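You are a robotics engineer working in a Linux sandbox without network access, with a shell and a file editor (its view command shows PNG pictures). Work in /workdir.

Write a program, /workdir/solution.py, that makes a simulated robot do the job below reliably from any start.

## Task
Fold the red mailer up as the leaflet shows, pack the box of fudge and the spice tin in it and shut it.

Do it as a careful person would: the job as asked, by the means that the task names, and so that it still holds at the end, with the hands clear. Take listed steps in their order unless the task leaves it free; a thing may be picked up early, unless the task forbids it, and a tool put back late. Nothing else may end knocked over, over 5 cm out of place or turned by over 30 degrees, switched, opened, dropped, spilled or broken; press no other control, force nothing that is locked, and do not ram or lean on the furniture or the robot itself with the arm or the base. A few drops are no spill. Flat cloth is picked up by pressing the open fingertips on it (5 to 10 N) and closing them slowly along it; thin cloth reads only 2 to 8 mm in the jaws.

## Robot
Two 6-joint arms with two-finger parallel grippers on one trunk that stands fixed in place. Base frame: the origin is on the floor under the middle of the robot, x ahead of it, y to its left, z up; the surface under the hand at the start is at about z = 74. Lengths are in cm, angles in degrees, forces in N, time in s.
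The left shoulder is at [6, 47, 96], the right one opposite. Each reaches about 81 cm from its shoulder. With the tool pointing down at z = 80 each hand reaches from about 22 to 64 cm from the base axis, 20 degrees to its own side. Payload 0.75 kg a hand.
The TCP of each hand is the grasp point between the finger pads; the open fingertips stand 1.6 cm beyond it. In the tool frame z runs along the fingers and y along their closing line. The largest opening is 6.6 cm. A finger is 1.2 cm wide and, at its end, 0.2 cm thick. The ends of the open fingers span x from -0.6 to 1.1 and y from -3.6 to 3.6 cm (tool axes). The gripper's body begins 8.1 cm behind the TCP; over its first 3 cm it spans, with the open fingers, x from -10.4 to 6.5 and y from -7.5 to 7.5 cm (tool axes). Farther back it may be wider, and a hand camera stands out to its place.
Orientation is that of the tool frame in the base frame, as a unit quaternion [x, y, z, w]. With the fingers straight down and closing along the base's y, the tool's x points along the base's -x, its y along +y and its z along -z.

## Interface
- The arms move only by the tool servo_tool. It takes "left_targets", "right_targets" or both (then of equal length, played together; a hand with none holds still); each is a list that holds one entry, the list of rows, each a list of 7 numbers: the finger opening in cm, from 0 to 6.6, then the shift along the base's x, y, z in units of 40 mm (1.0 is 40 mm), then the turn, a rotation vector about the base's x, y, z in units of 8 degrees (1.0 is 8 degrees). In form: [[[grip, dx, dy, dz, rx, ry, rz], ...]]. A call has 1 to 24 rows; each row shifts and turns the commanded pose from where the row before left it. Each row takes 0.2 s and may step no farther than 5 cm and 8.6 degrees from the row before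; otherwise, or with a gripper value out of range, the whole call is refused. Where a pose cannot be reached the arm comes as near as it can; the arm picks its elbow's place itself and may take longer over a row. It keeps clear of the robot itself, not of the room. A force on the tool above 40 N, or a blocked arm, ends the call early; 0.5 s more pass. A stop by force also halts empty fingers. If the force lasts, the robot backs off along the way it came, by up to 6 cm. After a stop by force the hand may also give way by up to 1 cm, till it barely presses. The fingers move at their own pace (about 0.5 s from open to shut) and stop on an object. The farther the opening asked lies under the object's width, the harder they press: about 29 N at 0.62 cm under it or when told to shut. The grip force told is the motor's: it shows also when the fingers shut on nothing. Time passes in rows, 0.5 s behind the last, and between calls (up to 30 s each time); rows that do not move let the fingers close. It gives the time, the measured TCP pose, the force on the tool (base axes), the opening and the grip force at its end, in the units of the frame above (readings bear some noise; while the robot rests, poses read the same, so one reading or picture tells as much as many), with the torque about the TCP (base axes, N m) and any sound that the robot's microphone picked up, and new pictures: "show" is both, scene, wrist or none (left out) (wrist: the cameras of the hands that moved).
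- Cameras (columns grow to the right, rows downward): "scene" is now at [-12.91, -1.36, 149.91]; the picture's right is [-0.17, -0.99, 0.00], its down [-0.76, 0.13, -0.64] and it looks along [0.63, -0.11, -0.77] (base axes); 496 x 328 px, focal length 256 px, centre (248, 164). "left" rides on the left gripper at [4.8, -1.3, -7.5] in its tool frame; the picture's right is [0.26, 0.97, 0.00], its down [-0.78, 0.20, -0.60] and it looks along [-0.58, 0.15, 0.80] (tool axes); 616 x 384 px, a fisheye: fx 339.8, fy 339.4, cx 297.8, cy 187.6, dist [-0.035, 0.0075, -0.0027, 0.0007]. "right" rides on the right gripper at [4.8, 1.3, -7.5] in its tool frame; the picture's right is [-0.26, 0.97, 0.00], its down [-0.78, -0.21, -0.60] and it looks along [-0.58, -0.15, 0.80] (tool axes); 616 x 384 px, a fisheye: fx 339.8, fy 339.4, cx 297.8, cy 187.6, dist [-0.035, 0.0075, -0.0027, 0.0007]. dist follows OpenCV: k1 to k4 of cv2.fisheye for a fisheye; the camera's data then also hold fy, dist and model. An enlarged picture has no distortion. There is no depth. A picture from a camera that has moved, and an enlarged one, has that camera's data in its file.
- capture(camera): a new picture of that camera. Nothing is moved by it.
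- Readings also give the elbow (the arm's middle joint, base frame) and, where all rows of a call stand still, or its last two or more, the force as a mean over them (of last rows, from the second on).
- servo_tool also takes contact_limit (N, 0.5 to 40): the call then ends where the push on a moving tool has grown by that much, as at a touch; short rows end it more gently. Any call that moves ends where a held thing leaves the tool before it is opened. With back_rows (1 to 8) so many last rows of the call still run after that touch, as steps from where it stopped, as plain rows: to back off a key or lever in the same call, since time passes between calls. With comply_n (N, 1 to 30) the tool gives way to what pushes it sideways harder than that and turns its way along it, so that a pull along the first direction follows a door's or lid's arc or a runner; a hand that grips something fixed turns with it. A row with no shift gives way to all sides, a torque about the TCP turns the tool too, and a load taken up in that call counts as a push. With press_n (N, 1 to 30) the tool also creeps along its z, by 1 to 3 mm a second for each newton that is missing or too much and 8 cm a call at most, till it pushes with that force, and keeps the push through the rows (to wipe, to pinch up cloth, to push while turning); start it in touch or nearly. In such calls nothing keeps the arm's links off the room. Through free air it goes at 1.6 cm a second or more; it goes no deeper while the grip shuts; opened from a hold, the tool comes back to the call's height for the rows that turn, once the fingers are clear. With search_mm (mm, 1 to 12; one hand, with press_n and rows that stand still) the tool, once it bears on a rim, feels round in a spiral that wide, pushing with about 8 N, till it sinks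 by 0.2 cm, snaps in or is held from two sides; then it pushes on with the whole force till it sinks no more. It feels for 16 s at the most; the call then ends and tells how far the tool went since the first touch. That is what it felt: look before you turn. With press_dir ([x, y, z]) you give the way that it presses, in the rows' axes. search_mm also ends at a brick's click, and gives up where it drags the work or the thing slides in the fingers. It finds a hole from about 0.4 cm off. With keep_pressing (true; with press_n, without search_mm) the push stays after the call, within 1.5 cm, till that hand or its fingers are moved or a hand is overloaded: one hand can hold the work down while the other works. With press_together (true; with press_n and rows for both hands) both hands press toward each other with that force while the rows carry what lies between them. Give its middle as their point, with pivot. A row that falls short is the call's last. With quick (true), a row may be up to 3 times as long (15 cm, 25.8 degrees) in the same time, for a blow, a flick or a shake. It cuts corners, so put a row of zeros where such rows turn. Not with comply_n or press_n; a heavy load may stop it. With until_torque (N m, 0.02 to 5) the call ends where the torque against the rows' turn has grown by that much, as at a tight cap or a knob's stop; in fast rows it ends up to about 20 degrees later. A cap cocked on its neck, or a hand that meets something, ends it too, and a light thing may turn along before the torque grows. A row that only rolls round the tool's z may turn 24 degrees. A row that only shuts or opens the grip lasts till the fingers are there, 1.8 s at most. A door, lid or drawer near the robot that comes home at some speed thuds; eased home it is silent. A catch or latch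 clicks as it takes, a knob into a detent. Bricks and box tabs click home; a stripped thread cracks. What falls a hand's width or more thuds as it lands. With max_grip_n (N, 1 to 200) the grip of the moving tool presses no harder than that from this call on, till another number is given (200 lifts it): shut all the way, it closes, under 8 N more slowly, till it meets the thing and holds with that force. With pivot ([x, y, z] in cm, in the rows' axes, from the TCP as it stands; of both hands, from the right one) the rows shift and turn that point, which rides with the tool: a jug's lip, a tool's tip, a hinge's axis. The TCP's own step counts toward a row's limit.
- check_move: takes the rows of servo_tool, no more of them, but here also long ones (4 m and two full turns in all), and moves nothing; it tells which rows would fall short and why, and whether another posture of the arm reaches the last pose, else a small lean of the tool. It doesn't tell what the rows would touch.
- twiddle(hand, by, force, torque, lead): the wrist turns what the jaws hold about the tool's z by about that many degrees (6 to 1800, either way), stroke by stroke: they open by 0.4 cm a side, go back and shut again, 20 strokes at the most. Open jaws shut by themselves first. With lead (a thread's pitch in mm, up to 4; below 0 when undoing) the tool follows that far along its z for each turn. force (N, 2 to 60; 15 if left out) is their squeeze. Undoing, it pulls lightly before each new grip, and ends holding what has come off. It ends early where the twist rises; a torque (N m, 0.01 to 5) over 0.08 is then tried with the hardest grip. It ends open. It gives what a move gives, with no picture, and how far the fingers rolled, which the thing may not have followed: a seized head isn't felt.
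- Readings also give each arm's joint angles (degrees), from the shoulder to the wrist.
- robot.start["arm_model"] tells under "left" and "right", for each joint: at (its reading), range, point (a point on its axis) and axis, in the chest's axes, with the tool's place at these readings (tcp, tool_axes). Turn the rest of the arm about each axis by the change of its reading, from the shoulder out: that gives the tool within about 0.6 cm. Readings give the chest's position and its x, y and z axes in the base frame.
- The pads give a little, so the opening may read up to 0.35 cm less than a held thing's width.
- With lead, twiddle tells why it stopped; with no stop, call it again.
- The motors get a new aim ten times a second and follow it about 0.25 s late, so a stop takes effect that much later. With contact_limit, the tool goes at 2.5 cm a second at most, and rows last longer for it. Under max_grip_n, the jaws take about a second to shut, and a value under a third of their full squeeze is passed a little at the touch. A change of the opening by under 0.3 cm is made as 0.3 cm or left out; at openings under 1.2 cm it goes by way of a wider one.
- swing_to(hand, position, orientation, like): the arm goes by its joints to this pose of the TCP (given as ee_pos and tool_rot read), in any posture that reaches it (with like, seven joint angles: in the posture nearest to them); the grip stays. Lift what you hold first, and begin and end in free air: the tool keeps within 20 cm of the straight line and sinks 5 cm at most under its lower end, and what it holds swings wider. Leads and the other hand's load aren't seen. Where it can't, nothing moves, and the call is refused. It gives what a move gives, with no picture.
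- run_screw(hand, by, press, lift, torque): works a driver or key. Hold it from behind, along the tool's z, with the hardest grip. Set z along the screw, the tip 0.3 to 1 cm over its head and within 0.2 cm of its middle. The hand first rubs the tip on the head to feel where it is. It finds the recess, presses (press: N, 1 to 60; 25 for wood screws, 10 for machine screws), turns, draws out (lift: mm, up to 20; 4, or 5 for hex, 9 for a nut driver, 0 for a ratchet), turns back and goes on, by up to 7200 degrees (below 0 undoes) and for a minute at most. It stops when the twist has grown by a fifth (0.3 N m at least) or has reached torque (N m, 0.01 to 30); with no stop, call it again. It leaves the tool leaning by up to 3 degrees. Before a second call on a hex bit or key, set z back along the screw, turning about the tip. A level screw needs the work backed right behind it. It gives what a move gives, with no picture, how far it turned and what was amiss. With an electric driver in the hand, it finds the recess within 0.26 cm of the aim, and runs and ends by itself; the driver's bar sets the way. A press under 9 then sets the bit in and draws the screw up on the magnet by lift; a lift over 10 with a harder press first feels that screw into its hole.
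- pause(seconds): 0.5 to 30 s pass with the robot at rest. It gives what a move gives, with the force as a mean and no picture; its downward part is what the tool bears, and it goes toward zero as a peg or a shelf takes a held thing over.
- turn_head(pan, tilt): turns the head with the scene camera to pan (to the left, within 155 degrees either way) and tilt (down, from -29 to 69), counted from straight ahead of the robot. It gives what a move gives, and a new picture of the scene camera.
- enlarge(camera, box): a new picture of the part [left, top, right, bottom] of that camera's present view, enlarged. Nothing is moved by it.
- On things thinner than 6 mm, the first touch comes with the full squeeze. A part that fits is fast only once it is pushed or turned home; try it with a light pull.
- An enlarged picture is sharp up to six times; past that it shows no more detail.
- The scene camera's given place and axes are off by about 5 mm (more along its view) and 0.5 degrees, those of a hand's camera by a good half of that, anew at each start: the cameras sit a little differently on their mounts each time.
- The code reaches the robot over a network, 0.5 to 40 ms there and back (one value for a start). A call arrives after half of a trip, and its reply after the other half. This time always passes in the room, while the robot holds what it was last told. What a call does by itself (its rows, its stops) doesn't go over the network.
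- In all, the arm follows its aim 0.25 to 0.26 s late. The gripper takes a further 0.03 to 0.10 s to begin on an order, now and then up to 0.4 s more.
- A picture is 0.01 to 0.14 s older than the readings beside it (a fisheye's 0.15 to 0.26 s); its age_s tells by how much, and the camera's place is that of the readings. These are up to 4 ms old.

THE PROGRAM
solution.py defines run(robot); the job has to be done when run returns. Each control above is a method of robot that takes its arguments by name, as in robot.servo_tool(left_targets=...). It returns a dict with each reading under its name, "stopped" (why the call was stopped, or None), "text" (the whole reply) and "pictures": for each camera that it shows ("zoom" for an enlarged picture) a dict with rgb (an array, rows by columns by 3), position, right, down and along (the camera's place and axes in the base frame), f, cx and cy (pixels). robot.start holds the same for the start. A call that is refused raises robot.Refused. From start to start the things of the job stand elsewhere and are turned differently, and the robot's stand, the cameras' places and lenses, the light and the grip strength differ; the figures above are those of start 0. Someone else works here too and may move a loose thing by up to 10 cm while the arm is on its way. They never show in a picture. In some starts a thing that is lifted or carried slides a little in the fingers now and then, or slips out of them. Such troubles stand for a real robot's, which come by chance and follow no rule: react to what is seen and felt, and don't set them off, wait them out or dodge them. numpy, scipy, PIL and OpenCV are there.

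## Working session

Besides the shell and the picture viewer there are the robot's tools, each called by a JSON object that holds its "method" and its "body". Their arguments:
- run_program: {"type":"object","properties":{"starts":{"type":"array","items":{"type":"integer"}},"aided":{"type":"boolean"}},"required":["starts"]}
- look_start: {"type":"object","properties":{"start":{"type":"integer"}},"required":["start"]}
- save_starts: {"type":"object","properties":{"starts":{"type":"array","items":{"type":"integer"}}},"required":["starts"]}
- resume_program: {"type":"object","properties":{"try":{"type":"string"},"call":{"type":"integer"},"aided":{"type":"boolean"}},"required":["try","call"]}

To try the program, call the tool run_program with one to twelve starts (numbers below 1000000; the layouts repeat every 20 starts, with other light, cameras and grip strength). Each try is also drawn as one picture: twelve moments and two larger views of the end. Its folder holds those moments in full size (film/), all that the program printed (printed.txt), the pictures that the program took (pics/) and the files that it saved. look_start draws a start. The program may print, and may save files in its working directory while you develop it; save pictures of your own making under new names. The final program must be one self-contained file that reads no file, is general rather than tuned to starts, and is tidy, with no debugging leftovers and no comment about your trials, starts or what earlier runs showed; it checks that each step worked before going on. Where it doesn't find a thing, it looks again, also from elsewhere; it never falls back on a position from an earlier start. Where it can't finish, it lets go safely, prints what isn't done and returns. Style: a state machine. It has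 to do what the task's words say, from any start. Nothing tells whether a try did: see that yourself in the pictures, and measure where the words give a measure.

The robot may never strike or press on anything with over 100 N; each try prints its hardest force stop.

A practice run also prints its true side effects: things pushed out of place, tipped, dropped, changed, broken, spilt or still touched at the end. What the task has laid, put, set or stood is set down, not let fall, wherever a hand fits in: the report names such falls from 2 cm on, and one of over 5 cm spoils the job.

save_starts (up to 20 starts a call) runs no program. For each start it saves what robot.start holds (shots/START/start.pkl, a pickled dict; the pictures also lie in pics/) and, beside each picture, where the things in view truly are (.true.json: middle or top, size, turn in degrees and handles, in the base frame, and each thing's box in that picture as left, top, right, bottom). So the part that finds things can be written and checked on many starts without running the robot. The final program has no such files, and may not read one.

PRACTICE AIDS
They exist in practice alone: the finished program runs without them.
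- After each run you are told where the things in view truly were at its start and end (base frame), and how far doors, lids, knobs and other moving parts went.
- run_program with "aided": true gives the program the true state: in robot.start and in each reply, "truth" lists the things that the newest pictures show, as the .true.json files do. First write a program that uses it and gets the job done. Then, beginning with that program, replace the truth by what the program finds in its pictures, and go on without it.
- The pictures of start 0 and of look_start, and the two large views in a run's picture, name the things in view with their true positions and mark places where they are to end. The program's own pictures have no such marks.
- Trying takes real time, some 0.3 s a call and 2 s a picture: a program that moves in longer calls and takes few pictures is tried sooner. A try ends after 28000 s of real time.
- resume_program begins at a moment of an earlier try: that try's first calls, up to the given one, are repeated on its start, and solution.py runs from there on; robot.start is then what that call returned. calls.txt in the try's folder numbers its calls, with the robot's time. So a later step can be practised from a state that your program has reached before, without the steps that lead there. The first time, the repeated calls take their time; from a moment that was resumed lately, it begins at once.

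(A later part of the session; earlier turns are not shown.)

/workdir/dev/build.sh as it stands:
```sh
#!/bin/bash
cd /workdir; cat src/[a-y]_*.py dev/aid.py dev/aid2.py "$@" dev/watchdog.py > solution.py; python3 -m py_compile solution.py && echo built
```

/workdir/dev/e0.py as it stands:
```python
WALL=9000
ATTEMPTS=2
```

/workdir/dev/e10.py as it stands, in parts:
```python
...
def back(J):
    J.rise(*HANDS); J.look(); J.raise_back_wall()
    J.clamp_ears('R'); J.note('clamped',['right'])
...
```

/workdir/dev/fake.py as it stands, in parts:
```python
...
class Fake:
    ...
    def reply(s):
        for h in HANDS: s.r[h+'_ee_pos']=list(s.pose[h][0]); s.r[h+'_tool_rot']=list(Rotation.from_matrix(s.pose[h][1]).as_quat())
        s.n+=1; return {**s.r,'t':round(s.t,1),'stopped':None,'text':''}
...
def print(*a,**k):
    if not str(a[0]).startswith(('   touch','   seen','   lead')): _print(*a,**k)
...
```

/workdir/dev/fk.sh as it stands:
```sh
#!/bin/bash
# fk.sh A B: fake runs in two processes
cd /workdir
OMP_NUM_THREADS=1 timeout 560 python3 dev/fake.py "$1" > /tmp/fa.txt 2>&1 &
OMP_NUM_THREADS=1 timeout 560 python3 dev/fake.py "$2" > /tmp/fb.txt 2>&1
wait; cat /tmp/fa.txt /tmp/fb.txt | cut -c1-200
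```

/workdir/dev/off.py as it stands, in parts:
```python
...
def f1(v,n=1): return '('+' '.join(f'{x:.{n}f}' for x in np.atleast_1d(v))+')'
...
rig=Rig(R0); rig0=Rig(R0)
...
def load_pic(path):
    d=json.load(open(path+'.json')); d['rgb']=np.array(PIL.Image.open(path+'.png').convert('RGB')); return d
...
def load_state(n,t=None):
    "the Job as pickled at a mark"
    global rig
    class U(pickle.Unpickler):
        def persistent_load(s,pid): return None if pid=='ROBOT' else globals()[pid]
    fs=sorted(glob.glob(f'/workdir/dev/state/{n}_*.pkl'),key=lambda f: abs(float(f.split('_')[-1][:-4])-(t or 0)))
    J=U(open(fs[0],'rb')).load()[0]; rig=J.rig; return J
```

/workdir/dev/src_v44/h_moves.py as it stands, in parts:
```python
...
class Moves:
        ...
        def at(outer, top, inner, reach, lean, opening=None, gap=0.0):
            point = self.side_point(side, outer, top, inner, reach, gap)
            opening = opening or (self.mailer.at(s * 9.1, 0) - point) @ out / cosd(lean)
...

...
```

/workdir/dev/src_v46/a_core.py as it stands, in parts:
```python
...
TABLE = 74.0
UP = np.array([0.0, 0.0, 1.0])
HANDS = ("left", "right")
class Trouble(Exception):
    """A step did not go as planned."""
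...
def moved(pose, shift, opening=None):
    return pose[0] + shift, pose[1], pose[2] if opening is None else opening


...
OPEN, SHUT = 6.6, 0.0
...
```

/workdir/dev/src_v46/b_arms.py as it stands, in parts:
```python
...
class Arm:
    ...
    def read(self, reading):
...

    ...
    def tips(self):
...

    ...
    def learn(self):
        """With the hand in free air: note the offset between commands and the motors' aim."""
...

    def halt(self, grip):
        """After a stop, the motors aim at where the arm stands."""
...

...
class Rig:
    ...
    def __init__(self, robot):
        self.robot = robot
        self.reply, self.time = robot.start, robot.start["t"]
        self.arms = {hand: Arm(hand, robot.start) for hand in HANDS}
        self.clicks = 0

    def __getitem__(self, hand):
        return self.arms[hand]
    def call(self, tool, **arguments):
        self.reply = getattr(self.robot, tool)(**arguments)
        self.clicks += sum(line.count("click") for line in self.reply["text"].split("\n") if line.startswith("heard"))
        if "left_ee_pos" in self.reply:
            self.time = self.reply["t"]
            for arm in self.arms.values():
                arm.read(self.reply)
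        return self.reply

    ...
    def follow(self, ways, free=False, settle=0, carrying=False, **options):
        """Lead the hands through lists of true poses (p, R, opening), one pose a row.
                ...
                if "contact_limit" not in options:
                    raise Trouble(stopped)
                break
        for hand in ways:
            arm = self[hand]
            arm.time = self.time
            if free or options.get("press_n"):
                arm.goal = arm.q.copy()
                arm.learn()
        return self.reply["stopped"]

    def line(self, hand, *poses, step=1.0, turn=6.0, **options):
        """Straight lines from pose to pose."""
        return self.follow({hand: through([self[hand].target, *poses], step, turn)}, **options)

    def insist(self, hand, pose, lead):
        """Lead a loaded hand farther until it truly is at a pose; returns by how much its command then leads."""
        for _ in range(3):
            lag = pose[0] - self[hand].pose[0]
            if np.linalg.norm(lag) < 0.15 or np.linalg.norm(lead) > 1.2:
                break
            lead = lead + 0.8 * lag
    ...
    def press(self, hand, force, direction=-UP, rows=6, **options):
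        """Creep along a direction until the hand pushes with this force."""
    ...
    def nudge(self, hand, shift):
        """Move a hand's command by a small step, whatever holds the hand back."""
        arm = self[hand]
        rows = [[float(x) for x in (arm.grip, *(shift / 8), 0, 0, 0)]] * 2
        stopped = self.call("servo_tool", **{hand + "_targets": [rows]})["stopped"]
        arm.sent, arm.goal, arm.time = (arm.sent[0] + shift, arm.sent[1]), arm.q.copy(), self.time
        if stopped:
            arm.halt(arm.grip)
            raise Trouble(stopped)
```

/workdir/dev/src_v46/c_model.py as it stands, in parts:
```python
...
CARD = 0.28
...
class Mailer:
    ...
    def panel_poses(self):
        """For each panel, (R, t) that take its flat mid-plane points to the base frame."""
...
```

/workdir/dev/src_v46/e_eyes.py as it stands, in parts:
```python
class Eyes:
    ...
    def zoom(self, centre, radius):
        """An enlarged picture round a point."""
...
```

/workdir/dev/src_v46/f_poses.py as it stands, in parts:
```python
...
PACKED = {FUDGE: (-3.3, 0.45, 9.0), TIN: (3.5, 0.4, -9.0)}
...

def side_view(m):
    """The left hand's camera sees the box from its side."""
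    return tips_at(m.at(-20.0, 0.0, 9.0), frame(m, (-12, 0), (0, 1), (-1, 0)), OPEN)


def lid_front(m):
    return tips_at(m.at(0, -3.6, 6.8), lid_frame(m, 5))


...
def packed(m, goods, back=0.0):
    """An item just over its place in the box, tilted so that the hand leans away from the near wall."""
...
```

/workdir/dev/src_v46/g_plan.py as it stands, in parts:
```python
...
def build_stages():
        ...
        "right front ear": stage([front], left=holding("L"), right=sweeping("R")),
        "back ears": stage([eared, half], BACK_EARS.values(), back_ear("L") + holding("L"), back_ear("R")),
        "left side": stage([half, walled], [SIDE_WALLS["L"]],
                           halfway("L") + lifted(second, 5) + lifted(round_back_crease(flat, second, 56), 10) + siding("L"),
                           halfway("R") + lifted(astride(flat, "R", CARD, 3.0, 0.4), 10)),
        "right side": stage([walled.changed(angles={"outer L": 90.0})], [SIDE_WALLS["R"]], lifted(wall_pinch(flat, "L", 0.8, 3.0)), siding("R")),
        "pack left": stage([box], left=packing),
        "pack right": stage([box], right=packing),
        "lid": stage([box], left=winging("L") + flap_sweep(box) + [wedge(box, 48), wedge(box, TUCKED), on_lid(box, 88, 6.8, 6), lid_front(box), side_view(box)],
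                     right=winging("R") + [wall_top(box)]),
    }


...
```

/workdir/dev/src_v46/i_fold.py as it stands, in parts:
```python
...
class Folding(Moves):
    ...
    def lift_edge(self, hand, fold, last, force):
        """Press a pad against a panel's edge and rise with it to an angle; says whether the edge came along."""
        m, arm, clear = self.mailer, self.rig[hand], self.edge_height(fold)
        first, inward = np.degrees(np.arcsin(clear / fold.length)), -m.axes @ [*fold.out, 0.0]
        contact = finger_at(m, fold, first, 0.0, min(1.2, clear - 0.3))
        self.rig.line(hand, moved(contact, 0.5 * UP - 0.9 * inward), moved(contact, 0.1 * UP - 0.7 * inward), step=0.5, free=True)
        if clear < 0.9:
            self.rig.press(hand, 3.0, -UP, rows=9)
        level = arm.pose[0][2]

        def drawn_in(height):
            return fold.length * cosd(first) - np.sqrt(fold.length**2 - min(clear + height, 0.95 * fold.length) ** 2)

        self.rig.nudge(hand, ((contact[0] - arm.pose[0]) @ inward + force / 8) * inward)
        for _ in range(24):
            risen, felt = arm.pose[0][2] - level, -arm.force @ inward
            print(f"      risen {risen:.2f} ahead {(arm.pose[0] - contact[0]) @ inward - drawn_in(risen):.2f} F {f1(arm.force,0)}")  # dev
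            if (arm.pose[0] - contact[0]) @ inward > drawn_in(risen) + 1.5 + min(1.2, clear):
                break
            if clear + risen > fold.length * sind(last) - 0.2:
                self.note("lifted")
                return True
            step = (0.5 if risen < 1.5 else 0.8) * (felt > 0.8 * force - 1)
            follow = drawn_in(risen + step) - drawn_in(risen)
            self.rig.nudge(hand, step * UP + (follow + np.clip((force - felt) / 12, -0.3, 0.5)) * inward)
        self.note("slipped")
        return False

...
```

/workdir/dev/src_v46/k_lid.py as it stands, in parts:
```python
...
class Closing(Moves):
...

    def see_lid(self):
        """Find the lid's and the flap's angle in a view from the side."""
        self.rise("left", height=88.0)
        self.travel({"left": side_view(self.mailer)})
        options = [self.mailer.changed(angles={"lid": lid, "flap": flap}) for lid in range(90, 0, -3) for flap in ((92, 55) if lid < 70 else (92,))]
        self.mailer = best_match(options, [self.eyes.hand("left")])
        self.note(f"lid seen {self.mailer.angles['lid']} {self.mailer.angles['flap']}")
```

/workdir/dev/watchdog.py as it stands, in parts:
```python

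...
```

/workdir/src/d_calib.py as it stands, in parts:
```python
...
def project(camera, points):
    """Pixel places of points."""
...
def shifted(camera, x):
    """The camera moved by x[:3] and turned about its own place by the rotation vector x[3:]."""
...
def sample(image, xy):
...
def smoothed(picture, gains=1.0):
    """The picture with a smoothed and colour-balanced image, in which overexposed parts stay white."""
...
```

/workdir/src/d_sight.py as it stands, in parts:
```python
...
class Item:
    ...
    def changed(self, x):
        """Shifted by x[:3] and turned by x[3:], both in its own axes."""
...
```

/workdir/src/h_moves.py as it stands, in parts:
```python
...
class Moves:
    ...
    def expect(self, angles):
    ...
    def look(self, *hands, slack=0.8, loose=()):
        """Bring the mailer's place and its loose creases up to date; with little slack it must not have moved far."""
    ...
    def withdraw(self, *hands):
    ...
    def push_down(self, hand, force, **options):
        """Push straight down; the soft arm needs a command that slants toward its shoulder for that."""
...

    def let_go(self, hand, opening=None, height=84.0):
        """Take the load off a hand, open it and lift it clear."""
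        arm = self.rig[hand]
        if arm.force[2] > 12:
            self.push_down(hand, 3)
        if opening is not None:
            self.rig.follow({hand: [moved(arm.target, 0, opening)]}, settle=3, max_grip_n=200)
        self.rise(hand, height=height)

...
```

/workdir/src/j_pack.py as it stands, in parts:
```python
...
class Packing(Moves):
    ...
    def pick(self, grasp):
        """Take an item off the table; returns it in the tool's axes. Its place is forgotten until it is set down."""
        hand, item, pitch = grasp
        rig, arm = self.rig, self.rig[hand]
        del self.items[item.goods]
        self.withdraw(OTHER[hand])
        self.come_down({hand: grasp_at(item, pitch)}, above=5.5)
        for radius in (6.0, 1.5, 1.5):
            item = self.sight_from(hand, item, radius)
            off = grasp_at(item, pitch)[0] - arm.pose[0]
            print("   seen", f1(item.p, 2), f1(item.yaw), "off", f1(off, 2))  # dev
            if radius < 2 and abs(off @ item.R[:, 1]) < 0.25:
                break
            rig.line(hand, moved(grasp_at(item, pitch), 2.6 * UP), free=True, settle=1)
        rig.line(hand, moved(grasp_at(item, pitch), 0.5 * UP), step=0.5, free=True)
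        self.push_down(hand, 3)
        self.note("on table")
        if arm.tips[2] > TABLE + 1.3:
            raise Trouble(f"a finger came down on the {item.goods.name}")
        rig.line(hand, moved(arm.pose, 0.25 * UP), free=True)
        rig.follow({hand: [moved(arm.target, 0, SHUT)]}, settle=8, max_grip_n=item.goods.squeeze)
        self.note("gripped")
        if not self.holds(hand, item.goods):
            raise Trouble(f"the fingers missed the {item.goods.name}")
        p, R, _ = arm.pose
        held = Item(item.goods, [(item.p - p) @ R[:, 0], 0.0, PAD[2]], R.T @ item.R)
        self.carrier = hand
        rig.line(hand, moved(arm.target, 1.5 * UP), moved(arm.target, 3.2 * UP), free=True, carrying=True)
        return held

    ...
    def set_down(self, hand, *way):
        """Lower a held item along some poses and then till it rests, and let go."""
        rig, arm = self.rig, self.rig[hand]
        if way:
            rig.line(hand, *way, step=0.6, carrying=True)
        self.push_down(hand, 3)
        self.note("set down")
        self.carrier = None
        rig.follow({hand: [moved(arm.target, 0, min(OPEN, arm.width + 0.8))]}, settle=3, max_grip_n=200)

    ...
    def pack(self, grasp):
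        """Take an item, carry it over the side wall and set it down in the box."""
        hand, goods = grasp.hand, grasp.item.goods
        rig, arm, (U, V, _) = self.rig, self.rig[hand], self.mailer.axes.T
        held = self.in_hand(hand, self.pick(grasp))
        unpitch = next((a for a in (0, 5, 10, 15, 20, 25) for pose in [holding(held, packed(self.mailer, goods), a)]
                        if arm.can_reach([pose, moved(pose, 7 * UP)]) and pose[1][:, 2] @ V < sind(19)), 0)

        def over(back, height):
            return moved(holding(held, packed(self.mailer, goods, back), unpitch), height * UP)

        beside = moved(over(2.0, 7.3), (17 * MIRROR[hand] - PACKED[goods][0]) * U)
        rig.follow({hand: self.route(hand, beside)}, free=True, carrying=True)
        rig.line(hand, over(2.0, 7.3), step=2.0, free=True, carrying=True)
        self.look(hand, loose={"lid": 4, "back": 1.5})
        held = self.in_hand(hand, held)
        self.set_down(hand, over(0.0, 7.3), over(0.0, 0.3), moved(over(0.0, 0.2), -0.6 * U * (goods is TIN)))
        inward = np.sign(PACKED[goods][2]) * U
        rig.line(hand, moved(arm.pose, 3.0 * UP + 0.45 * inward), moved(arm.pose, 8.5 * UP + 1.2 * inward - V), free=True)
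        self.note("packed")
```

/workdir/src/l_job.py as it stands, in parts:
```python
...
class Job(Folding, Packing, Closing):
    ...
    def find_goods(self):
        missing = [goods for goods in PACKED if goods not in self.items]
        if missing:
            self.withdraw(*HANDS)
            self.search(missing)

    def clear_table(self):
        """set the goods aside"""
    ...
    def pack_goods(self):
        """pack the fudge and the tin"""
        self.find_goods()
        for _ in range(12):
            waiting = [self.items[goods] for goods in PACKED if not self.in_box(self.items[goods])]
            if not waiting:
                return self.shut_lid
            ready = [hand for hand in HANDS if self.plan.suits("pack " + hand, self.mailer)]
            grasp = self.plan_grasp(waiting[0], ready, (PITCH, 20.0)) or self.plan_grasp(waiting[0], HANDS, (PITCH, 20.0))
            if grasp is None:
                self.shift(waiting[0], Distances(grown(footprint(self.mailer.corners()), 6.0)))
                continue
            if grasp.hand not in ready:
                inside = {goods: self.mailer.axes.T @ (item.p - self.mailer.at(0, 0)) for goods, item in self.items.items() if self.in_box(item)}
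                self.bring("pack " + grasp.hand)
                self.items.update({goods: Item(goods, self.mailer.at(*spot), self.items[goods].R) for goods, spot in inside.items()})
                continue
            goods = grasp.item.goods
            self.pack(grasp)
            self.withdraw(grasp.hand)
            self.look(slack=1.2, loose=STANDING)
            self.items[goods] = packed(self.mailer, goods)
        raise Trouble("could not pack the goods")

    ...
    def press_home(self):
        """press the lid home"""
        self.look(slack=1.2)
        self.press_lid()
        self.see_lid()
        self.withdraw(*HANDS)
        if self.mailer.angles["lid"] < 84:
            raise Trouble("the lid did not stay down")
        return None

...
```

View /tmp/m.png

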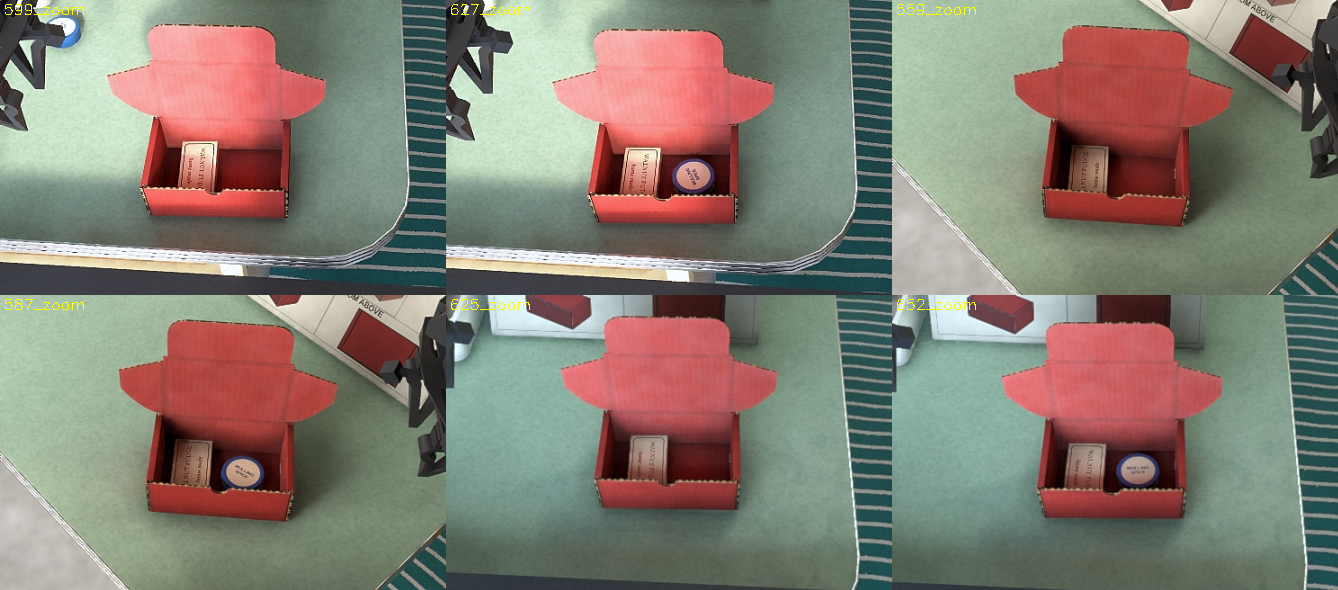

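```bash
cd /workdir; grep -A4 "^Trouble" runs/046_start25/log.txt | head -6 | cut -c1-250; python3 - <<'E'
import re
def sub(f,a,b,n=1):
    s=open(f).read(); assert s.count(a)>=1,(f,a); open(f,'w').write(s.replace(a,b) if n==0 else s.replace(a,b,n))
# lasting pushes
sub('src/b_arms.py','''        self.clicks = 0

''','''        self.clicks, self.pushes = 0, {}

''')
sub('src/b_arms.py','''        self.clicks += sum(''','''        self.pushes = {hand: push for hand, push in self.pushes.items() if hand + "_targets" not in arguments}
        self.clicks += sum(''')
sub('src/b_arms.py','''        arm.learn()
        return self.reply["stopped"]

    def nudge(self, hand, shift):
        """Move a hand's command by a small step, whatever holds the hand back."""''','''        arm.learn()
        if options.get("keep_pressing"):
            self.pushes[hand] = force, direction
        return self.reply["stopped"]

    def renew_pushes(self):
        """An overload of one hand also ends the other hand's lasting push."""
        for hand, (force, direction) in self.pushes.items():
            self.press(hand, 0.6 * force, direction)
            self.press(hand, force, direction, keep_pressing=True)

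    def nudge(self, hand, shift):
        """Move a hand's command by a small step, whatever holds the hand back; says whether that went without an overload."""''')
sub('src/b_arms.py','''            arm.halt(arm.grip)
            raise Trouble(stopped)''','''            arm.halt(arm.grip)
            self.renew_pushes()
        return not stopped''')
sub('src/i_fold.py','''        self.rig.nudge(hand, ((contact[0] - arm.pose[0]) @ inward + force / 8) * inward)
        for _ in range(24):
''','''        shift = ((contact[0] - arm.pose[0]) @ inward + force / 8) * inward
        for _ in range(25):
            if not self.rig.nudge(hand, shift):
                break
''')
sub('src/i_fold.py','''            self.rig.nudge(hand, step * UP + (follow + np.clip((force - felt) / 12, -0.3, 0.5)) * inward)''','''            shift = step * UP + (follow + np.clip((force - felt) / 12, -0.3, 0.5)) * inward''')
# opening the fingers
sub('src/h_moves.py','''    def let_go(self, hand, opening=None, height=84.0):''','''    def open_fingers(self, hand, opening):
        """Open the fingers, and only then lift the limit on their squeeze."""
        pose = moved(self.rig[hand].target, 0, opening)
        self.rig.follow({hand: [pose]}, settle=2)
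        self.rig.follow({hand: [pose]}, max_grip_n=200)

    def let_go(self, hand, opening=None, height=84.0):''')
sub('src/h_moves.py','''            self.rig.follow({hand: [moved(arm.target, 0, opening)]}, settle=3, max_grip_n=200)
''','''            self.open_fingers(hand, opening)
''')
sub('src/j_pack.py','''        rig.follow({hand: [moved(arm.target, 0, min(OPEN, arm.width + 0.8))]}, settle=3, max_grip_n=200)''','''        self.open_fingers(hand, min(OPEN, arm.width + 0.8))''')
sub('src/j_pack.py','''came down on the {item.goods.name}")
''','''came down on the {item.goods.name}")
        for force in (6, 9):
            if arm.tips[2] > TABLE + 0.45:
                self.push_down(hand, force)
                self.note("pushed on")
''')
sub('src/j_pack.py','''        self.note("packed")''','''        self.note("packed")

    def check_packed(self, goods):
        """See that something pale lies on an item's half of the red floor."""
        m, side = self.mailer, np.sign(PACKED[goods][0])
        camera = self.eyes.zoom(m.at(0, 0, 3), 12)
        rgb = sample(camera["image"], project(camera, [[m.at(side * u, v, 2.2) for u in np.arange(0.8, 7, 0.4)] for v in np.arange(-1.5, 4.5, 0.4)]))
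        print("   pale", f1(np.mean(rgb[..., 1] > 0.52 * rgb[..., 0]), 2))  # dev
        if np.mean(rgb[..., 1] > 0.52 * rgb[..., 0]) < 0.15:
            raise Trouble(f"the {goods.name} is not seen in the box")''')
sub('src/l_job.py','''            self.items[goods] = packed(self.mailer, goods)''','''            self.check_packed(goods)
            self.items[goods] = packed(self.mailer, goods)''')
# lid
s=open('src/k_lid.py').read(); s=s[:s.index('    def see_lid')]
s+='''    def see_lid(self):
        """Find the lid's angle from the white frame printed on it."""
        camera = self.eyes.zoom(self.mailer.at(0, 0, 5), 14)
        u, v = np.meshgrid(np.arange(-8.2, 8.25, 0.1), np.arange(-5.8, 5.85, 0.1))
        off_line = np.maximum(np.abs(u) - 6.68, np.abs(v) - 4.29)[10:-10, 10:-10]
        line = (np.exp(-(off_line / 0.15) ** 2) - 0.5 * np.exp(-(off_line / 0.3) ** 2)).astype("f4")

        def likeness(angle):
            R, t = self.mailer.changed(angles={"back": 90.0, "lid": angle}).panel_poses()["lid"]
            rgb = np.nan_to_num(sample(camera["image"], project(camera, np.dstack([u, v + 17.14, 0 * u - CARD / 2]) @ R.T + t)))
            return cv2.matchTemplate(np.minimum(rgb[..., 1] / (rgb[..., 0] + 1), 0.8), line, cv2.TM_CCOEFF_NORMED).max()

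        score, angle = max((likeness(angle), angle) for angle in range(96, 50, -1))
        self.expect({"lid": float(angle) if score > 0.35 else 45.0})
        self.note(f"lid seen {angle} {score:.2f}")
'''
open('src/k_lid.py','w').write(s)
sub('src/l_job.py','''        self.see_lid()
        self.withdraw(*HANDS)
''','''        self.withdraw(*HANDS)
        self.look(slack=1.2)
        self.see_lid()
''')
s=open('src/f_poses.py').read(); a=s.index('def side_view'); b=s.index('def lid_front'); open('src/f_poses.py','w').write(s[:a]+s[b:])
sub('src/g_plan.py',', side_view(box)]',']')
E
cat > /tmp/t.py <<'E'
exec(open('dev/off.py').read())
for n,t,pics,dirn in ((23,1134,['706_zoom','684_zoom','725_zoom','627_zoom','599_zoom'],'046_start23'),(36,1200,['728_zoom','707_zoom','652_zoom','625_zoom'],'046_start36'),(31,1200,['654_zoom','587_zoom','559_zoom'],'046_start31')):
  for pic in pics:
    J=load_state(n,t); m=J.mailer
    c=shifted(smoothed(load_pic(f'runs/{dirn}/pics/{pic}'),J.eyes.gains['scene']),J.eyes.shift)
    J.eyes.zoom=lambda *a: c; J.note=lambda s: print(n,pic,s); J.see_lid()
    if int(pic[:3])<653:
      for g in PACKED:
        try: J.check_packed(g)
        except Trouble as e: print(e)
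E
python3 /tmp/t.py; cat dev/fake.py | head -90
```

```text
Trouble at 'fold the back wall and the left wall': stopped in row 2 (left hand): the force on the tool passed its limit at 41 N (the readings are from after the stop); the commanded pose is now the measured one.
   at left_side > raise_side > get_under > lift_edge > nudge
trouble t=578.7 | l (32.37 25.88 1.09) e(0.00 0.00 0.00) F(1 -5 6) g5.85
   look  36.20 5.92 -80.7 moved -0.07 -0.30 -0.3 n=[229] mis=0.05  ERR -0.30 0.12 0.3 front 95/?, back ear L 93/88.1, front ear L 94/89.6, inner L 11/10.8 || M=(36.5, 5.8, 74.2, -81.0, 0)
#### MARK left_side t 596.4 call 367 wall 1523 cpu 14 (36.2 5.9 -80.7)
--
23 706_zoom lid seen 91 0.47
23 684_zoom lid seen 88 0.19
23 725_zoom lid seen 90 0.46
23 627_zoom lid seen 57 0.02
   pale (0.77)
   pale (0.60)
23 599_zoom lid seen 96 0.03
   pale (0.70)
   pale (0.00)
the spice tin is not seen in the box
36 728_zoom lid seen 91 0.42
36 707_zoom lid seen 87 0.17
36 652_zoom lid seen 62 0.03
   pale (0.80)
   pale (0.63)
36 625_zoom lid seen 96 0.07
   pale (0.66)
   pale (0.00)
the spice tin is not seen in the box
31 654_zoom lid seen 91 0.19
31 587_zoom lid seen 76 0.06
   pale (0.48)
   pale (0.55)
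31 559_zoom lid seen 77 0.07
   pale (0.41)
   pale (0.10)
the spice tin is not seen in the box
# kinematic stand-in for the robot, to catch program, reach and clearance errors offline
exec(open('/workdir/dev/t_room.py').read().split("if __name__")[0])
import traceback
V=len(sys.argv)>2
class Fake:
    def __init__(s,start):
        s.start=start; s.t=0; s.r={k:v for k,v in s.start.items() if k!='pictures'}; s.n=0
        s.pose={h:(np.array(s.r[h+'_ee_pos']),Rotation.from_quat(s.r[h+'_tool_rot']).as_matrix()) for h in HANDS}
        s.reset()
    def reset(s): s.mingap=9; s.minplat=9; s.minroom=9; s.minjoint=99; s.near={}
    def reply(s):
        for h in HANDS: s.r[h+'_ee_pos']=list(s.pose[h][0]); s.r[h+'_tool_rot']=list(Rotation.from_matrix(s.pose[h][1]).as_quat())
        s.n+=1; return {**s.r,'t':round(s.t,1),'stopped':None,'text':''}
    def servo_tool(s,left_targets=None,right_targets=None,**kw):
        T={'left':left_targets,'right':right_targets}; n=len((left_targets or right_targets)[0]); assert n<=24
        for k in range(n):
            for h in HANDS:
                if T[h]:
                    r=np.array(T[h][0][k]); assert np.linalg.norm(r[1:4])*4<5 and np.linalg.norm(r[4:])*8<8.6 and 0<=r[0]<=6.6,r
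                    s.pose[h]=(s.pose[h][0]+4*r[1:4],from_rotvec(8*r[4:])@s.pose[h][1]); s.r[h+'_grip_width']=r[0]
                    if kw.get('press_n') and k==0:
                        p,R=s.pose[h]; z=(p+R@TIP)[2]-TABLE-CARD-0.5*abs(R[2,0])-(r[0]/2+0.1)*abs(R[2,1])
                        if 0<z<1.5: s.pose[h]=(p-z*UP,R)
            P=[(*s.pose[h],s.r[h+'_grip_width']) for h in HANDS]; s.mingap=min(s.mingap,hands_gap(*P)); s.minplat=min(s.minplat,*map(platform_gap,P))
            s.minjoint=min(s.minjoint,*[joint_margin(inverse(h,*s.pose[h])) for h in HANDS])
            if J.room: s.minroom=min(s.minroom,*[J.room.gap(hand_cloud(p)) for p in P])
            for h,p in zip(HANDS,P):
                for it in J.items.values():
                    if T[h] and not J.in_box(it):
                        d=distance_to_hand(item_points(it),p)
                        if d<0.3: s.near[h[0]+':'+it.goods.name]=round(min(d,s.near.get(h[0]+':'+it.goods.name,9)),1)
                if V and T[h] and J.mailer:
                    for nm,(R,t) in J.mailer.panel_poses().items():
                        if R[2,2]<0.9:
                            d=distance_to_hand(PANEL_GRID[nm]@R.T+t,p)-CARD/2
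                            if d<0.4: s.near[h[0]+':'+nm]=round(min(d,s.near.get(h[0]+':'+nm,9)),1)
        s.t+=0.2*n+0.5; return s.reply()
    def pause(s,seconds): s.t+=seconds; return s.reply()
STICTION[:]=0
sag=lambda h,q: np.zeros(6)
_print=print
def print(*a,**k):
    if not str(a[0]).startswith(('   touch','   seen','   lead')): _print(*a,**k)
def fnote(self,tag=''):
    bad=fake.mingap<0.5 or fake.minplat<0.9 or fake.minroom<0.3 or fake.minjoint<2 or fake.near
    if V or bad: print('  ',tag,'t',round(fake.t),'gap',round(fake.mingap,1),'plat',round(fake.minplat,1),'room',round(fake.minroom,1),'joint',round(fake.minjoint),fake.near or '',f1([self.mailer.x,self.mailer.y,self.mailer.yaw]))
    fake.reset()
    if tag=='dragged': self.rig.clicks+=1
    if tag=='sliding': global SL; SL+=1
    if tag=='drawn': L=sys._getframe(1).f_locals; WORLD[L['item'].goods]=L['end']; print('   drawn',f1(L['item'].p),f1(L['end'].p))
    if tag=='transferred': L=sys._getframe(1).f_locals; WORLD[L['spot'].goods]=L['spot']
Moves.note=fnote
def flift(self,hand,fold,last,force):
    first=max(0,edge_angle(self.mailer,fold))
    self.rig.line(hand,*[finger_at(self.mailer,fold,a,0,min(1.2,fold.length*sind(first)-0.3)*(first>0)+0.3*(first==0)*-1) for a in np.linspace(first,last,4)]); self.note('lifted'); return True
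Folding.lift_edge=flift
def flook(self,*a,**k): global LOOKS; LOOKS+=1+len(a)
Moves.look=flook
Moves.check_pinch=lambda *a: None
Packing.sight_from=lambda s,h,i,r: i
Packing.holds=lambda *a: True
Packing.in_hand=lambda s,h,held: held
def fsearch(self,wanted):
    self.rig.travel(ASIDE)
    for g in wanted: self.items[g]=WORLD[g]
Packing.search=fsearch
Eyes.turn_head=lambda s,*a: cam
Eyes.scene=lambda s: cam
Eyes.calibrate=lambda s,b,a: b
_rec=Job.recover
def frec(self):
    tb=sys.exc_info()[2]
    while tb.tb_next: tb=tb.tb_next
    L=tb.tb_frame.f_locals
    if 0:
        print('   route',L['hand'],'need',f1(L['need']),*[f1(p[0])+f1(self.rig[L['hand']].joints(*p[:2]),0) for p in (L['start'],L['goal'])])
        for p in L['way']: print('     ',f1(p[0]),f1(p[1][:,0]),f1([hands_gap(p,L['other']),platform_gap(p),self.mailer.clearance([p]),self.room.gap(hand_cloud(p))]))
    print('   at',' > '.join(f'{f.name}' for f in traceback.extract_tb(sys.exc_info()[2])[1:])); raise StopIteration
Job.recover=frec
Eyes.hand=lambda s,h: None
best_match=lambda o,c: o[0]
for n in eval(sys.argv[1]):
    S,cam,m,items,room=start_room(n); WORLD={i.goods:i for i in items}; fake=Fake(S); J=Job(Rig(fake)); LOOKS=SL=0; t0=time.time()
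    print('== layout',n,f1([m.x,m.y,m.yaw]))
    try: J.run()
    except StopIteration: pass
    print('   t',round(fake.t),'calls',fake.n,'pics',LOOKS,'slides',SL,'cpu',round(time.time()-t0),flush=True)
```

```bash
cd /workdir; python3 - <<'E'
def sub(f,a,b,n=1):
    s=open(f).read(); assert s.count(a)>=1,(f,a); open(f,'w').write(s.replace(a,b) if n==0 else s.replace(a,b,n))
s=open('src/k_lid.py').read(); s=s[:s.index('    def see_lid')]
s+='''    def see_lid(self):
        """Find the lid's angle from the white frame printed on it; a lid that hides the frame counts as half open."""
        camera = self.eyes.zoom(self.mailer.at(0, 0, 5), 14)
        u, v = np.meshgrid(np.arange(-8.4, 8.45, 0.1), np.arange(-6.0, 6.05, 0.1))
        off_line = np.maximum(np.abs(u) - 6.68, np.abs(v) - 4.29)[12:-12, 12:-12].astype("f4")

        def likeness(angle, turn):
            R, t = self.mailer.changed((0, 0, turn), {"back": 90.0, "lid": angle}).panel_poses()["lid"]
            rgb = np.nan_to_num(sample(camera["image"], project(camera, np.dstack([u, v + 17.14, 0 * u - CARD / 2]) @ R.T + t)))
            return np.nan_to_num(cv2.matchTemplate(rgb[..., 1] / (rgb[..., 0] + 1), np.exp(-(off_line / 0.15) ** 2), cv2.TM_CCOEFF_NORMED,
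                                                   mask=(np.abs(off_line) < 0.55).astype("f4")), posinf=0).max()

        score, angle = max((likeness(angle, turn), angle) for angle in range(96, 50, -2) for turn in (-2, -1, 0, 1, 2))
        self.expect({"lid": float(angle) if score > 0.5 else 45.0})
        self.note(f"lid seen {angle} {score:.2f}")
'''
open('src/k_lid.py','w').write(s)
sub('src/j_pack.py','< 0.15:\n            raise Trouble(f"the {goods.name} is not seen','< 0.2:\n            raise Trouble(f"the {goods.name} is not seen')
sub('dev/fake.py',"Eyes.hand=lambda s,h: None","Eyes.hand=lambda s,h: None\nPacking.check_packed=lambda *a: None\nClosing.see_lid=lambda s: None")
E
python3 /tmp/t.py | grep lid; dev/fk.sh "range(0,10)" "range(10,20)" | grep -v "^   t " | head -70
```

```text
23 706_zoom lid seen 92 0.86
23 684_zoom lid seen 88 0.31
23 725_zoom lid seen 90 0.86
23 627_zoom lid seen 96 0.14
23 599_zoom lid seen 94 0.22
36 728_zoom lid seen 92 0.86
36 707_zoom lid seen 86 0.29
36 652_zoom lid seen 94 0.15
36 625_zoom lid seen 96 0.24
31 654_zoom lid seen 90 0.36
31 587_zoom lid seen 76 0.12
31 559_zoom lid seen 76 0.18
== layout 0 (36.5 13.0 -60.0)
   shift box of fudge right 13.0 (46.4 -17.6 75.0) to (48.0 -21.0 75.0) (61.8) for right
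   on table t 16 gap 9 plat 9 room -0.9 joint 12  (36.5 13.0 -61.0)
The mailer is folded, packed and shut.
== layout 1 (23.5 22.0 -88.0)
   shift spice tin left 13.0 (46.8 4.1 75.0) to (46.0 43.0 75.0) (24.3) for left
   on table t 22 gap 9 plat 9 room -1.8 joint 12  (23.5 22.0 -88.0)
   shift box of fudge right 13.0 (49.4 -10.2 75.0) to (40.0 -1.0 75.0) (83.5) for left
   shift box of fudge left 13.0 (40.0 -1.0 75.0) to (36.0 45.0 75.0) (56.2) for left
The mailer is folded, packed and shut.
== layout 2 (42.0 14.0 -65.0)
   shift box of fudge right 13.0 (36.7 -13.6 75.0) to (32.0 -5.0 75.0) (88.2) for left
   shift box of fudge left 13.0 (32.0 -5.0 75.0) to (44.0 39.0 75.0) (-41.9) for left
   shift spice tin right 38.0 (66.1 -13.9 75.0) to (56.0 -17.0 75.0) (61.0) for right
   transferred t 622 gap 9 plat 9 room 9 joint 17 {'r:spice tin': -0.1} (36.0 6.0 -85.0)
The mailer is folded, packed and shut.
== layout 3 (40.0 19.5 -68.0)
   shift box of fudge left 13.0 (36.0 -2.6 75.0) to (42.0 45.0 75.0) (-33.2) for left
   on table t 20 gap 8.5 plat 3.6 room -1.1 joint 8  (40.0 19.5 -68.0)
   shift spice tin right 38.0 (60.9 -5.5 75.0) to (40.0 -1.0 75.0) (83.5) for left
   transferred t 93 gap 9 plat 9 room 9 joint 16 {'r:spice tin': -0.1} (40.0 19.5 -68.0)
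   shift spice tin left 13.0 (40.0 -1.0 75.0) to (58.0 43.0 75.0) (25.6) for left
The mailer is folded, packed and shut.
== layout 4 (23.0 5.5 -100.0)
   shift spice tin right 13.0 (35.0 -18.5 75.0) to (52.0 -21.0 75.0) (59.5) for right
   on table t 18 gap 9 plat 9 room -0.7 joint 26  (23.0 5.5 -100.0)
   shift box of fudge right 20.0 (46.7 -13.1 75.0) to (40.0 -1.0 75.0) (83.5) for left
   shift box of fudge left 13.0 (40.0 -1.0 75.0) to (40.0 37.0 75.0) (-46.4) for left
The mailer is folded, packed and shut.
== layout 5 (29.0 9.0 -55.0)
   shift spice tin right 20.0 (54.0 -5.1 75.0) to (54.0 -15.0 75.0) (63.7) for right
   on table t 21 gap 9 plat 9 room -1.1 joint 6  (29.0 9.0 -55.0)
   shift box of fudge right 13.0 (42.2 -18.6 75.0) to (36.0 -3.0 75.0) (85.7) for left
   shift box of fudge left 13.0 (36.0 -3.0 75.0) to (46.0 37.0 75.0) (16.0) for left
The mailer is folded, packed and shut.
== layout 6 (24.0 14.0 -87.0)
   shift box of fudge left 13.0 (40.4 -4.8 75.0) to (40.0 37.0 75.0) (13.6) for left
   on table t 20 gap 9 plat 9 room -1.6 joint 5  (24.0 14.0 -87.0)
   shift spice tin right 13.0 (52.3 -6.3 75.0) to (54.0 -13.0 75.0) (65.3) for right
The mailer is folded, packed and shut.
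== layout 7 (36.0 18.0 -80.0)
   shift spice tin right 13.0 (40.7 -13.2 75.0) to (52.0 -17.0 75.0) (63.1) for right
   on table t 17 gap 9 plat 9 room -0.5 joint 28  (36.0 18.0 -80.0)
   drawn t 48 gap 9 plat 9 room 6.2 joint 0  (36.0 18.0 -80.0)
   drawn (60.3 -8.1 75.0) (45.5 -5.7 75.0)
   shift box of fudge right 13.0 (45.5 -5.7 75.0) to (40.0 -1.0 75.0) (83.5) for left
   on table t 70 gap 9 plat 9 room 9 joint 1  (36.0 18.0 -80.0)
   shift box of fudge left 13.0 (40.0 -1.0 75.0) to (46.0 41.0 75.0) (21.5) for left
The mailer is folded, packed and shut.
== layout 8 (28.0 -1.5 -118.0)
   shift spice tin right 13.0 (42.5 -28.7 75.0) to (40.0 -33.0 75.0) (-7.6) for right
   on table t 19 gap 9 plat 9 room -2.9 joint 29  (28.5 -1.5 -118.0)
The mailer is folded, packed and shut.
== layout 9 (36.0 18.5 -123.0)
   shift box of fudge left 33.0 (41.1 -9.7 75.0) to (60.0 35.0 75.0) (47.5) for left
   on table t 19 gap 9 plat 9 room -1.6 joint 6  (36.0 18.5 -123.0)
   shift spice tin right 13.0 (53.4 -7.6 75.0) to (40.0 -1.0 75.0) (83.5) for left
   shift spice tin left 13.0 (40.0 -1.0 75.0) to (30.0 43.0 75.0) (50.5) for left
The mailer is folded, packed and shut.
== layout 10 (32.5 23.0 -88.0)
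   shift box of fudge right 13.0 (44.4 -1.9 75.0) to (40.0 -1.0 75.0) (83.5) for left
   on table t 18 gap 9 plat 9 room -0.9 joint 12  (32.5 23.0 -88.0)
   shift box of fudge left 13.0 (40.0 -1.0 75.0) to (44.0 45.0 75.0) (-63.0) for left
   shift spice tin right 20.0 (53.8 -3.9 75.0) to (40.0 -1.0 75.0) (83.5) for left
   shift spice tin left 13.0 (40.0 -1.0 75.0) to (34.0 53.0 75.0) (72.1) for left
The mailer is folded, packed and shut.
== layout 11 (42.0 8.5 -170.0)
   shift spice tin right 13.0 (49.4 -21.6 75.0) to (52.0 -41.0 75.0) (37.4) for right
   on table t 18 gap 9 plat 9 room -1.2 joint 15  (42.0 8.5 -170.0)
   shift box of fudge right 13.0 (45.7 -31.1 75.0) to (60.0 -47.0 75.0) (30.0) for right
```

```bash
cd /workdir; grep -c "folded, packed" /tmp/fa.txt /tmp/fb.txt; grep -h -e Trouble -e "   at " /tmp/fa.txt /tmp/fb.txt; cp -r src dev/src_v47; dev/build.sh dev/e0.py
```

```text
/tmp/fa.txt:10
/tmp/fb.txt:10
built
```

{"method": "run_program", "body": {"starts": [21,28,25,42,44,46,47,49,51,52,54,57], "aided": true}}

```text
start 21: the program ran to its end; ended at 1310 s after 769 calls; force stops 1, the hardest at 40 N; side effects: none; picture: runs/047_start21/film.png
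truly, at the start (base frame, cm): red mailer middle [23.4, 22.7, 74.1], turned -88.0 degrees; box of fudge middle [49.4, -10.3, 74.9], turned 63.0 degrees; red mailer inside top [23.8, 22.7, 74.3], turned -88.0 degrees; spice tin middle [46.8, 4.1, 74.9], turned -146.0 degrees; red mailer left lid wing middle [40.2, 33.3, 74.1], turned to 0.0 degrees (shut 90.0, open 0.0); red mailer left back ear middle [31.6, 33.8, 74.1], turned to 0.0 degrees (shut 90.0, open 0.0); red mailer left inner wall middle [22.8, 41.9, 74.1], turned to 0.0 degrees (shut 90.0, open 0.0); red mailer left wall top middle [22.9, 38.4, 74.1], turned to 0.0 degrees (shut 90.0, open 0.0); red mailer left outer wall middle [23.0, 34.8, 74.1], turned to -0.0 degrees (shut 90.0, open 0.0); red mailer lid middle [40.5, 23.2, 74.1], turned to -0.0 degrees (shut 90.0, open 0.0); red mailer back wall middle [32.0, 22.9, 74.1], turned to -0.0 degrees (shut 90.0, open 0.0); red mailer tuck flap middle [48.6, 23.4, 74.1], turned to -0.0 degrees (shut 90.0, open 0.0); red mailer right inner wall middle [23.9, 3.5, 74.1], turned to 0.0 degrees (shut 90.0, open 0.0); red mailer right wall top middle [23.8, 7.0, 74.1], turned to 0.0 degrees (shut 90.0, open 0.0); red mailer left front ear middle [14.6, 33.4, 74.1], turned to -0.0 degrees (shut 90.0, open 0.0); red mailer right outer wall middle [23.7, 10.6, 74.1], turned to -0.0 degrees (shut 90.0, open 0.0)
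truly, at the end (base frame, cm): red mailer middle [36.9, 8.3, 74.1], turned -93.0 degrees; box of fudge middle [37.1, 12.5, 75.2], turned -6.0 degrees; red mailer inside top [37.3, 8.3, 74.3], turned -93.0 degrees; spice tin middle [36.6, 5.5, 75.2], turned -106.0 degrees; red mailer left wall top middle [37.3, 16.8, 80.7], turned to 83.3 degrees (shut 90.0, open 0.0); red mailer left lid wing middle [37.2, 16.0, 79.0], turned to 91.5 degrees (shut 90.0, open 0.0); red mailer left outer wall middle [37.3, 17.2, 77.4], turned to 89.6 degrees (shut 90.0, open 0.0); red mailer left inner wall middle [37.3, 16.5, 77.5], turned to 96.1 degrees (shut 90.0, open 0.0); red mailer left back ear middle [40.3, 16.7, 77.3], turned to 89.5 degrees (shut 90.0, open 0.0); red mailer right wall top middle [36.4, -0.2, 80.7], turned to 80.3 degrees (shut 90.0, open 0.0); red mailer lid middle [37.1, 8.3, 81.4], turned to 82.4 degrees (shut 90.0, open 0.0); red mailer tuck flap middle [31.8, 8.6, 79.2], turned to 96.0 degrees (shut 90.0, open 0.0); red mailer right outer wall middle [36.4, -0.5, 77.4], turned to 89.6 degrees (shut 90.0, open 0.0); red mailer right lid wing middle [36.4, 1.2, 79.1], turned to 103.2 degrees (shut 90.0, open 0.0); red mailer right inner wall middle [36.5, 0.2, 77.6], turned to 98.9 degrees (shut 90.0, open 0.0); red mailer front wall middle [31.4, 8.6, 77.4], turned to 89.5 degrees (shut 90.0, open 0.0)
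truly, parts that move: red mailer left lid wing turns from 90 (shut) to 0 (open) degrees: 0 at the start, 0 to 172 on the way, 91.5 at the end; red mailer left back ear turns from 90 (shut) to 0 (open) degrees: 0 at the start, 0 to 165.7 on the way, 89.5 at the end; red mailer left inner wall turns from 90 (shut) to 0 (open) degrees: 0 at the start, 0 to 99.9 on the way, 96.1 at the end; red mailer left wall top turns from 90 (shut) to 0 (open) degrees: 0 at the start, -0.8 to 98.1 on the way, 83.3 at the end; red mailer left outer wall turns from 90 (shut) to 0 (open) degrees: -0 at the start, -0 to 90.4 on the way, 89.6 at the end; red mailer lid turns from 90 (shut) to 0 (open) degrees: -0 at the start, -0.8 to 83.6 on the way, 82.4 at the end; red mailer back wall turns from 90 (shut) to 0 (open) degrees: -0 at the start, -0 to 91.2 on the way, 89.7 at the end; red mailer tuck flap turns from 90 (shut) to 0 (open) degrees: -0 at the start, -0 to 116.1 on the way, 96 at the end

start 28: the program ran to its end; ended at 888 s after 530 calls; force stops 0; side effects: none; picture: runs/047_start28/film.png
truly, at the start (base frame, cm): red mailer middle [28.2, -2.3, 74.1], turned -119.0 degrees; box of fudge middle [24.6, -32.7, 74.9], turned 44.0 degrees; red mailer inside top [28.5, -2.5, 74.3], turned -119.0 degrees; spice tin middle [42.5, -28.7, 74.9], turned 133.0 degrees; red mailer left back ear middle [40.9, 3.2, 74.1], turned to 0.0 degrees (shut 90.0, open 0.0); leaflet middle [60.0, -36.0, 87.3], turned -135.0 degrees; red mailer back wall middle [35.8, -6.4, 74.1], turned to -0.0 degrees (shut 90.0, open 0.0); red mailer left outer wall middle [34.0, 8.4, 74.1], turned to -0.0 degrees (shut 90.0, open 0.0); red mailer left wall top middle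 [35.7, 11.5, 74.1], turned to 0.0 degrees (shut 90.0, open 0.0); red mailer left lid wing middle [48.1, -1.6, 74.1], turned to 0.0 degrees (shut 90.0, open 0.0); red mailer lid middle [43.2, -10.5, 74.1], turned to -0.0 degrees (shut 90.0, open 0.0); red mailer left inner wall middle [37.4, 14.6, 74.1], turned to 0.0 degrees (shut 90.0, open 0.0); red mailer left front ear middle [25.9, 11.4, 74.1], turned to -0.0 degrees (shut 90.0, open 0.0); red mailer right lid wing middle [38.4, -19.3, 74.1], turned to 0.0 degrees (shut 90.0, open 0.0); red mailer front wall middle [20.6, 1.9, 74.1], turned to 0.0 degrees (shut 90.0, open 0.0); red mailer right back ear middle [30.4, -15.9, 74.1], turned to 0.0 degrees (shut 90.0, open 0.0)
truly, at the end (base frame, cm): red mailer middle [36.9, 0.1, 74.1], turned -90.0 degrees; box of fudge middle [35.2, 2.7, 78.4], turned -179.0 degrees; red mailer inside top [37.3, 0.1, 74.3], turned -90.0 degrees; spice tin middle [33.6, -29.2, 74.9], turned 132.0 degrees; red mailer right lid wing middle [42.4, -10.0, 85.9], turned to 0.2 degrees (shut 90.0, open 0.0); red mailer right wall top middle [36.9, -8.5, 80.7], turned to 80.4 degrees (shut 90.0, open 0.0); red mailer right front ear middle [33.9, -8.4, 77.3], turned to 89.5 degrees (shut 90.0, open 0.0); red mailer right outer wall middle [36.9, -8.8, 77.4], turned to 89.6 degrees (shut 90.0, open 0.0); red mailer right inner wall middle [36.9, -8.1, 77.6], turned to 98.9 degrees (shut 90.0, open 0.0); red mailer right back ear middle [39.9, -8.4, 77.3], turned to 89.5 degrees (shut 90.0, open 0.0); red mailer tuck flap middle [42.5, 0.1, 94.0], turned to 0.0 degrees (shut 90.0, open 0.0); red mailer left lid wing middle [42.4, 10.2, 85.9], turned to 0.3 degrees (shut 90.0, open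 0.0); red mailer lid middle [42.4, 0.1, 85.9], turned to 0.0 degrees (shut 90.0, open 0.0); red mailer left wall top middle [36.9, 8.6, 80.7], turned to 81.6 degrees (shut 90.0, open 0.0); red mailer front wall middle [31.5, 0.1, 77.4], turned to 89.2 degrees (shut 90.0, open 0.0); red mailer left outer wall middle [36.9, 8.9, 77.4], turned to 89.6 degrees (shut 90.0, open 0.0)
truly, parts that move: red mailer left back ear turns from 90 (shut) to 0 (open) degrees: 0 at the start, 0 to 162.5 on the way, 89.5 at the end; red mailer back wall turns from 90 (shut) to 0 (open) degrees: -0 at the start, -0 to 89.4 on the way, 89.4 at the end; red mailer left outer wall turns from 90 (shut) to 0 (open) degrees: -0 at the start, -0.5 to 90.4 on the way, 89.6 at the end; red mailer left wall top turns from 90 (shut) to 0 (open) degrees: 0 at the start, -0.1 to 98.9 on the way, 81.6 at the end; red mailer left lid wing turns from 90 (shut) to 0 (open) degrees: 0 at the start, -0.1 to 0.3 on the way, 0.3 at the end; red mailer lid turns from 90 (shut) to 0 (open) degrees: -0 at the start, -0 to 0.2 on the way, 0 at the end; red mailer left inner wall turns from 90 (shut) to 0 (open) degrees: 0 at the start, 0 to 108.9 on the way, 97.7 at the end; red mailer left front ear turns from 90 (shut) to 0 (open) degrees: -0 at the start, -27.9 to 172 on the way, 89.5 at the end

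start 25: the program ran to its end; ended at 934 s after 576 calls; force stops 2, the hardest at 47 N; side effects: none; picture: runs/047_start25/film.png
truly, at the start (base frame, cm): red mailer middle [30.0, 9.6, 74.1], turned -55.0 degrees; box of fudge middle [42.2, -18.6, 74.9], turned -20.0 degrees; red mailer inside top [30.3, 9.9, 74.3], turned -55.0 degrees; spice tin middle [54.0, -5.1, 74.9], turned -6.0 degrees; red mailer back wall middle [37.1, 14.7, 74.1], turned to -0.0 degrees (shut 90.0, open 0.0); red mailer lid middle [44.0, 19.6, 74.1], turned to -0.0 degrees (shut 90.0, open 0.0); red mailer left back ear middle [30.6, 23.4, 74.1], turned to 0.0 degrees (shut 90.0, open 0.0); red mailer left lid wing middle [38.1, 27.8, 74.1], turned to 0.0 degrees (shut 90.0, open 0.0); red mailer right front ear middle [29.3, -4.2, 74.1], turned to -0.0 degrees (shut 90.0, open 0.0); red mailer right back ear middle [43.2, 5.7, 74.1], turned to 0.0 degrees (shut 90.0, open 0.0); red mailer right inner wall middle [41.1, -6.0, 74.1], turned to 0.0 degrees (shut 90.0, open 0.0); red mailer right lid wing middle [49.8, 11.3, 74.1], turned to 0.0 degrees (shut 90.0, open 0.0); red mailer right wall top middle [39.1, -3.2, 74.1], turned to 0.0 degrees (shut 90.0, open 0.0); red mailer tuck flap middle [50.6, 24.3, 74.1], turned to -0.0 degrees (shut 90.0, open 0.0); red mailer right outer wall middle [37.0, -0.2, 74.1], turned to -0.0 degrees (shut 90.0, open 0.0); red mailer left outer wall middle [23.0, 19.5, 74.1], turned to -0.0 degrees (shut 90.0, open 0.0)
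truly, at the end (base frame, cm): red mailer middle [37.0, -0.5, 74.1], turned -85.0 degrees; box of fudge middle [37.0, 2.5, 75.2], turned 5.0 degrees; red mailer inside top [37.4, -0.4, 74.3], turned -85.0 degrees; spice tin middle [50.4, -7.6, 74.9], turned -1.0 degrees; red mailer right lid wing middle [43.3, -10.0, 85.9], turned to 0.2 degrees (shut 90.0, open 0.0); red mailer right wall top middle [37.7, -9.0, 80.7], turned to 80.8 degrees (shut 90.0, open 0.0); red mailer right front ear middle [34.7, -9.2, 77.3], turned to 89.5 degrees (shut 90.0, open 0.0); red mailer right outer wall middle [37.7, -9.3, 77.4], turned to 89.6 degrees (shut 90.0, open 0.0); red mailer right inner wall middle [37.7, -8.6, 77.6], turned to 98.5 degrees (shut 90.0, open 0.0); red mailer right back ear middle [40.7, -8.7, 77.3], turned to 89.5 degrees (shut 90.0, open 0.0); red mailer tuck flap middle [42.5, 0.0, 94.0], turned to 0.0 degrees (shut 90.0, open 0.0); red mailer left lid wing middle [41.5, 10.1, 85.9], turned to 0.2 degrees (shut 90.0, open 0.0); red mailer lid middle [42.4, 0.0, 85.9], turned to 0.2 degrees (shut 90.0, open 0.0); red mailer front wall middle [31.5, -0.9, 77.4], turned to 89.4 degrees (shut 90.0, open 0.0); red mailer left wall top middle [36.2, 8.0, 80.7], turned to 83.4 degrees (shut 90.0, open 0.0); red mailer left outer wall middle [36.2, 8.3, 77.4], turned to 89.6 degrees (shut 90.0, open 0.0)
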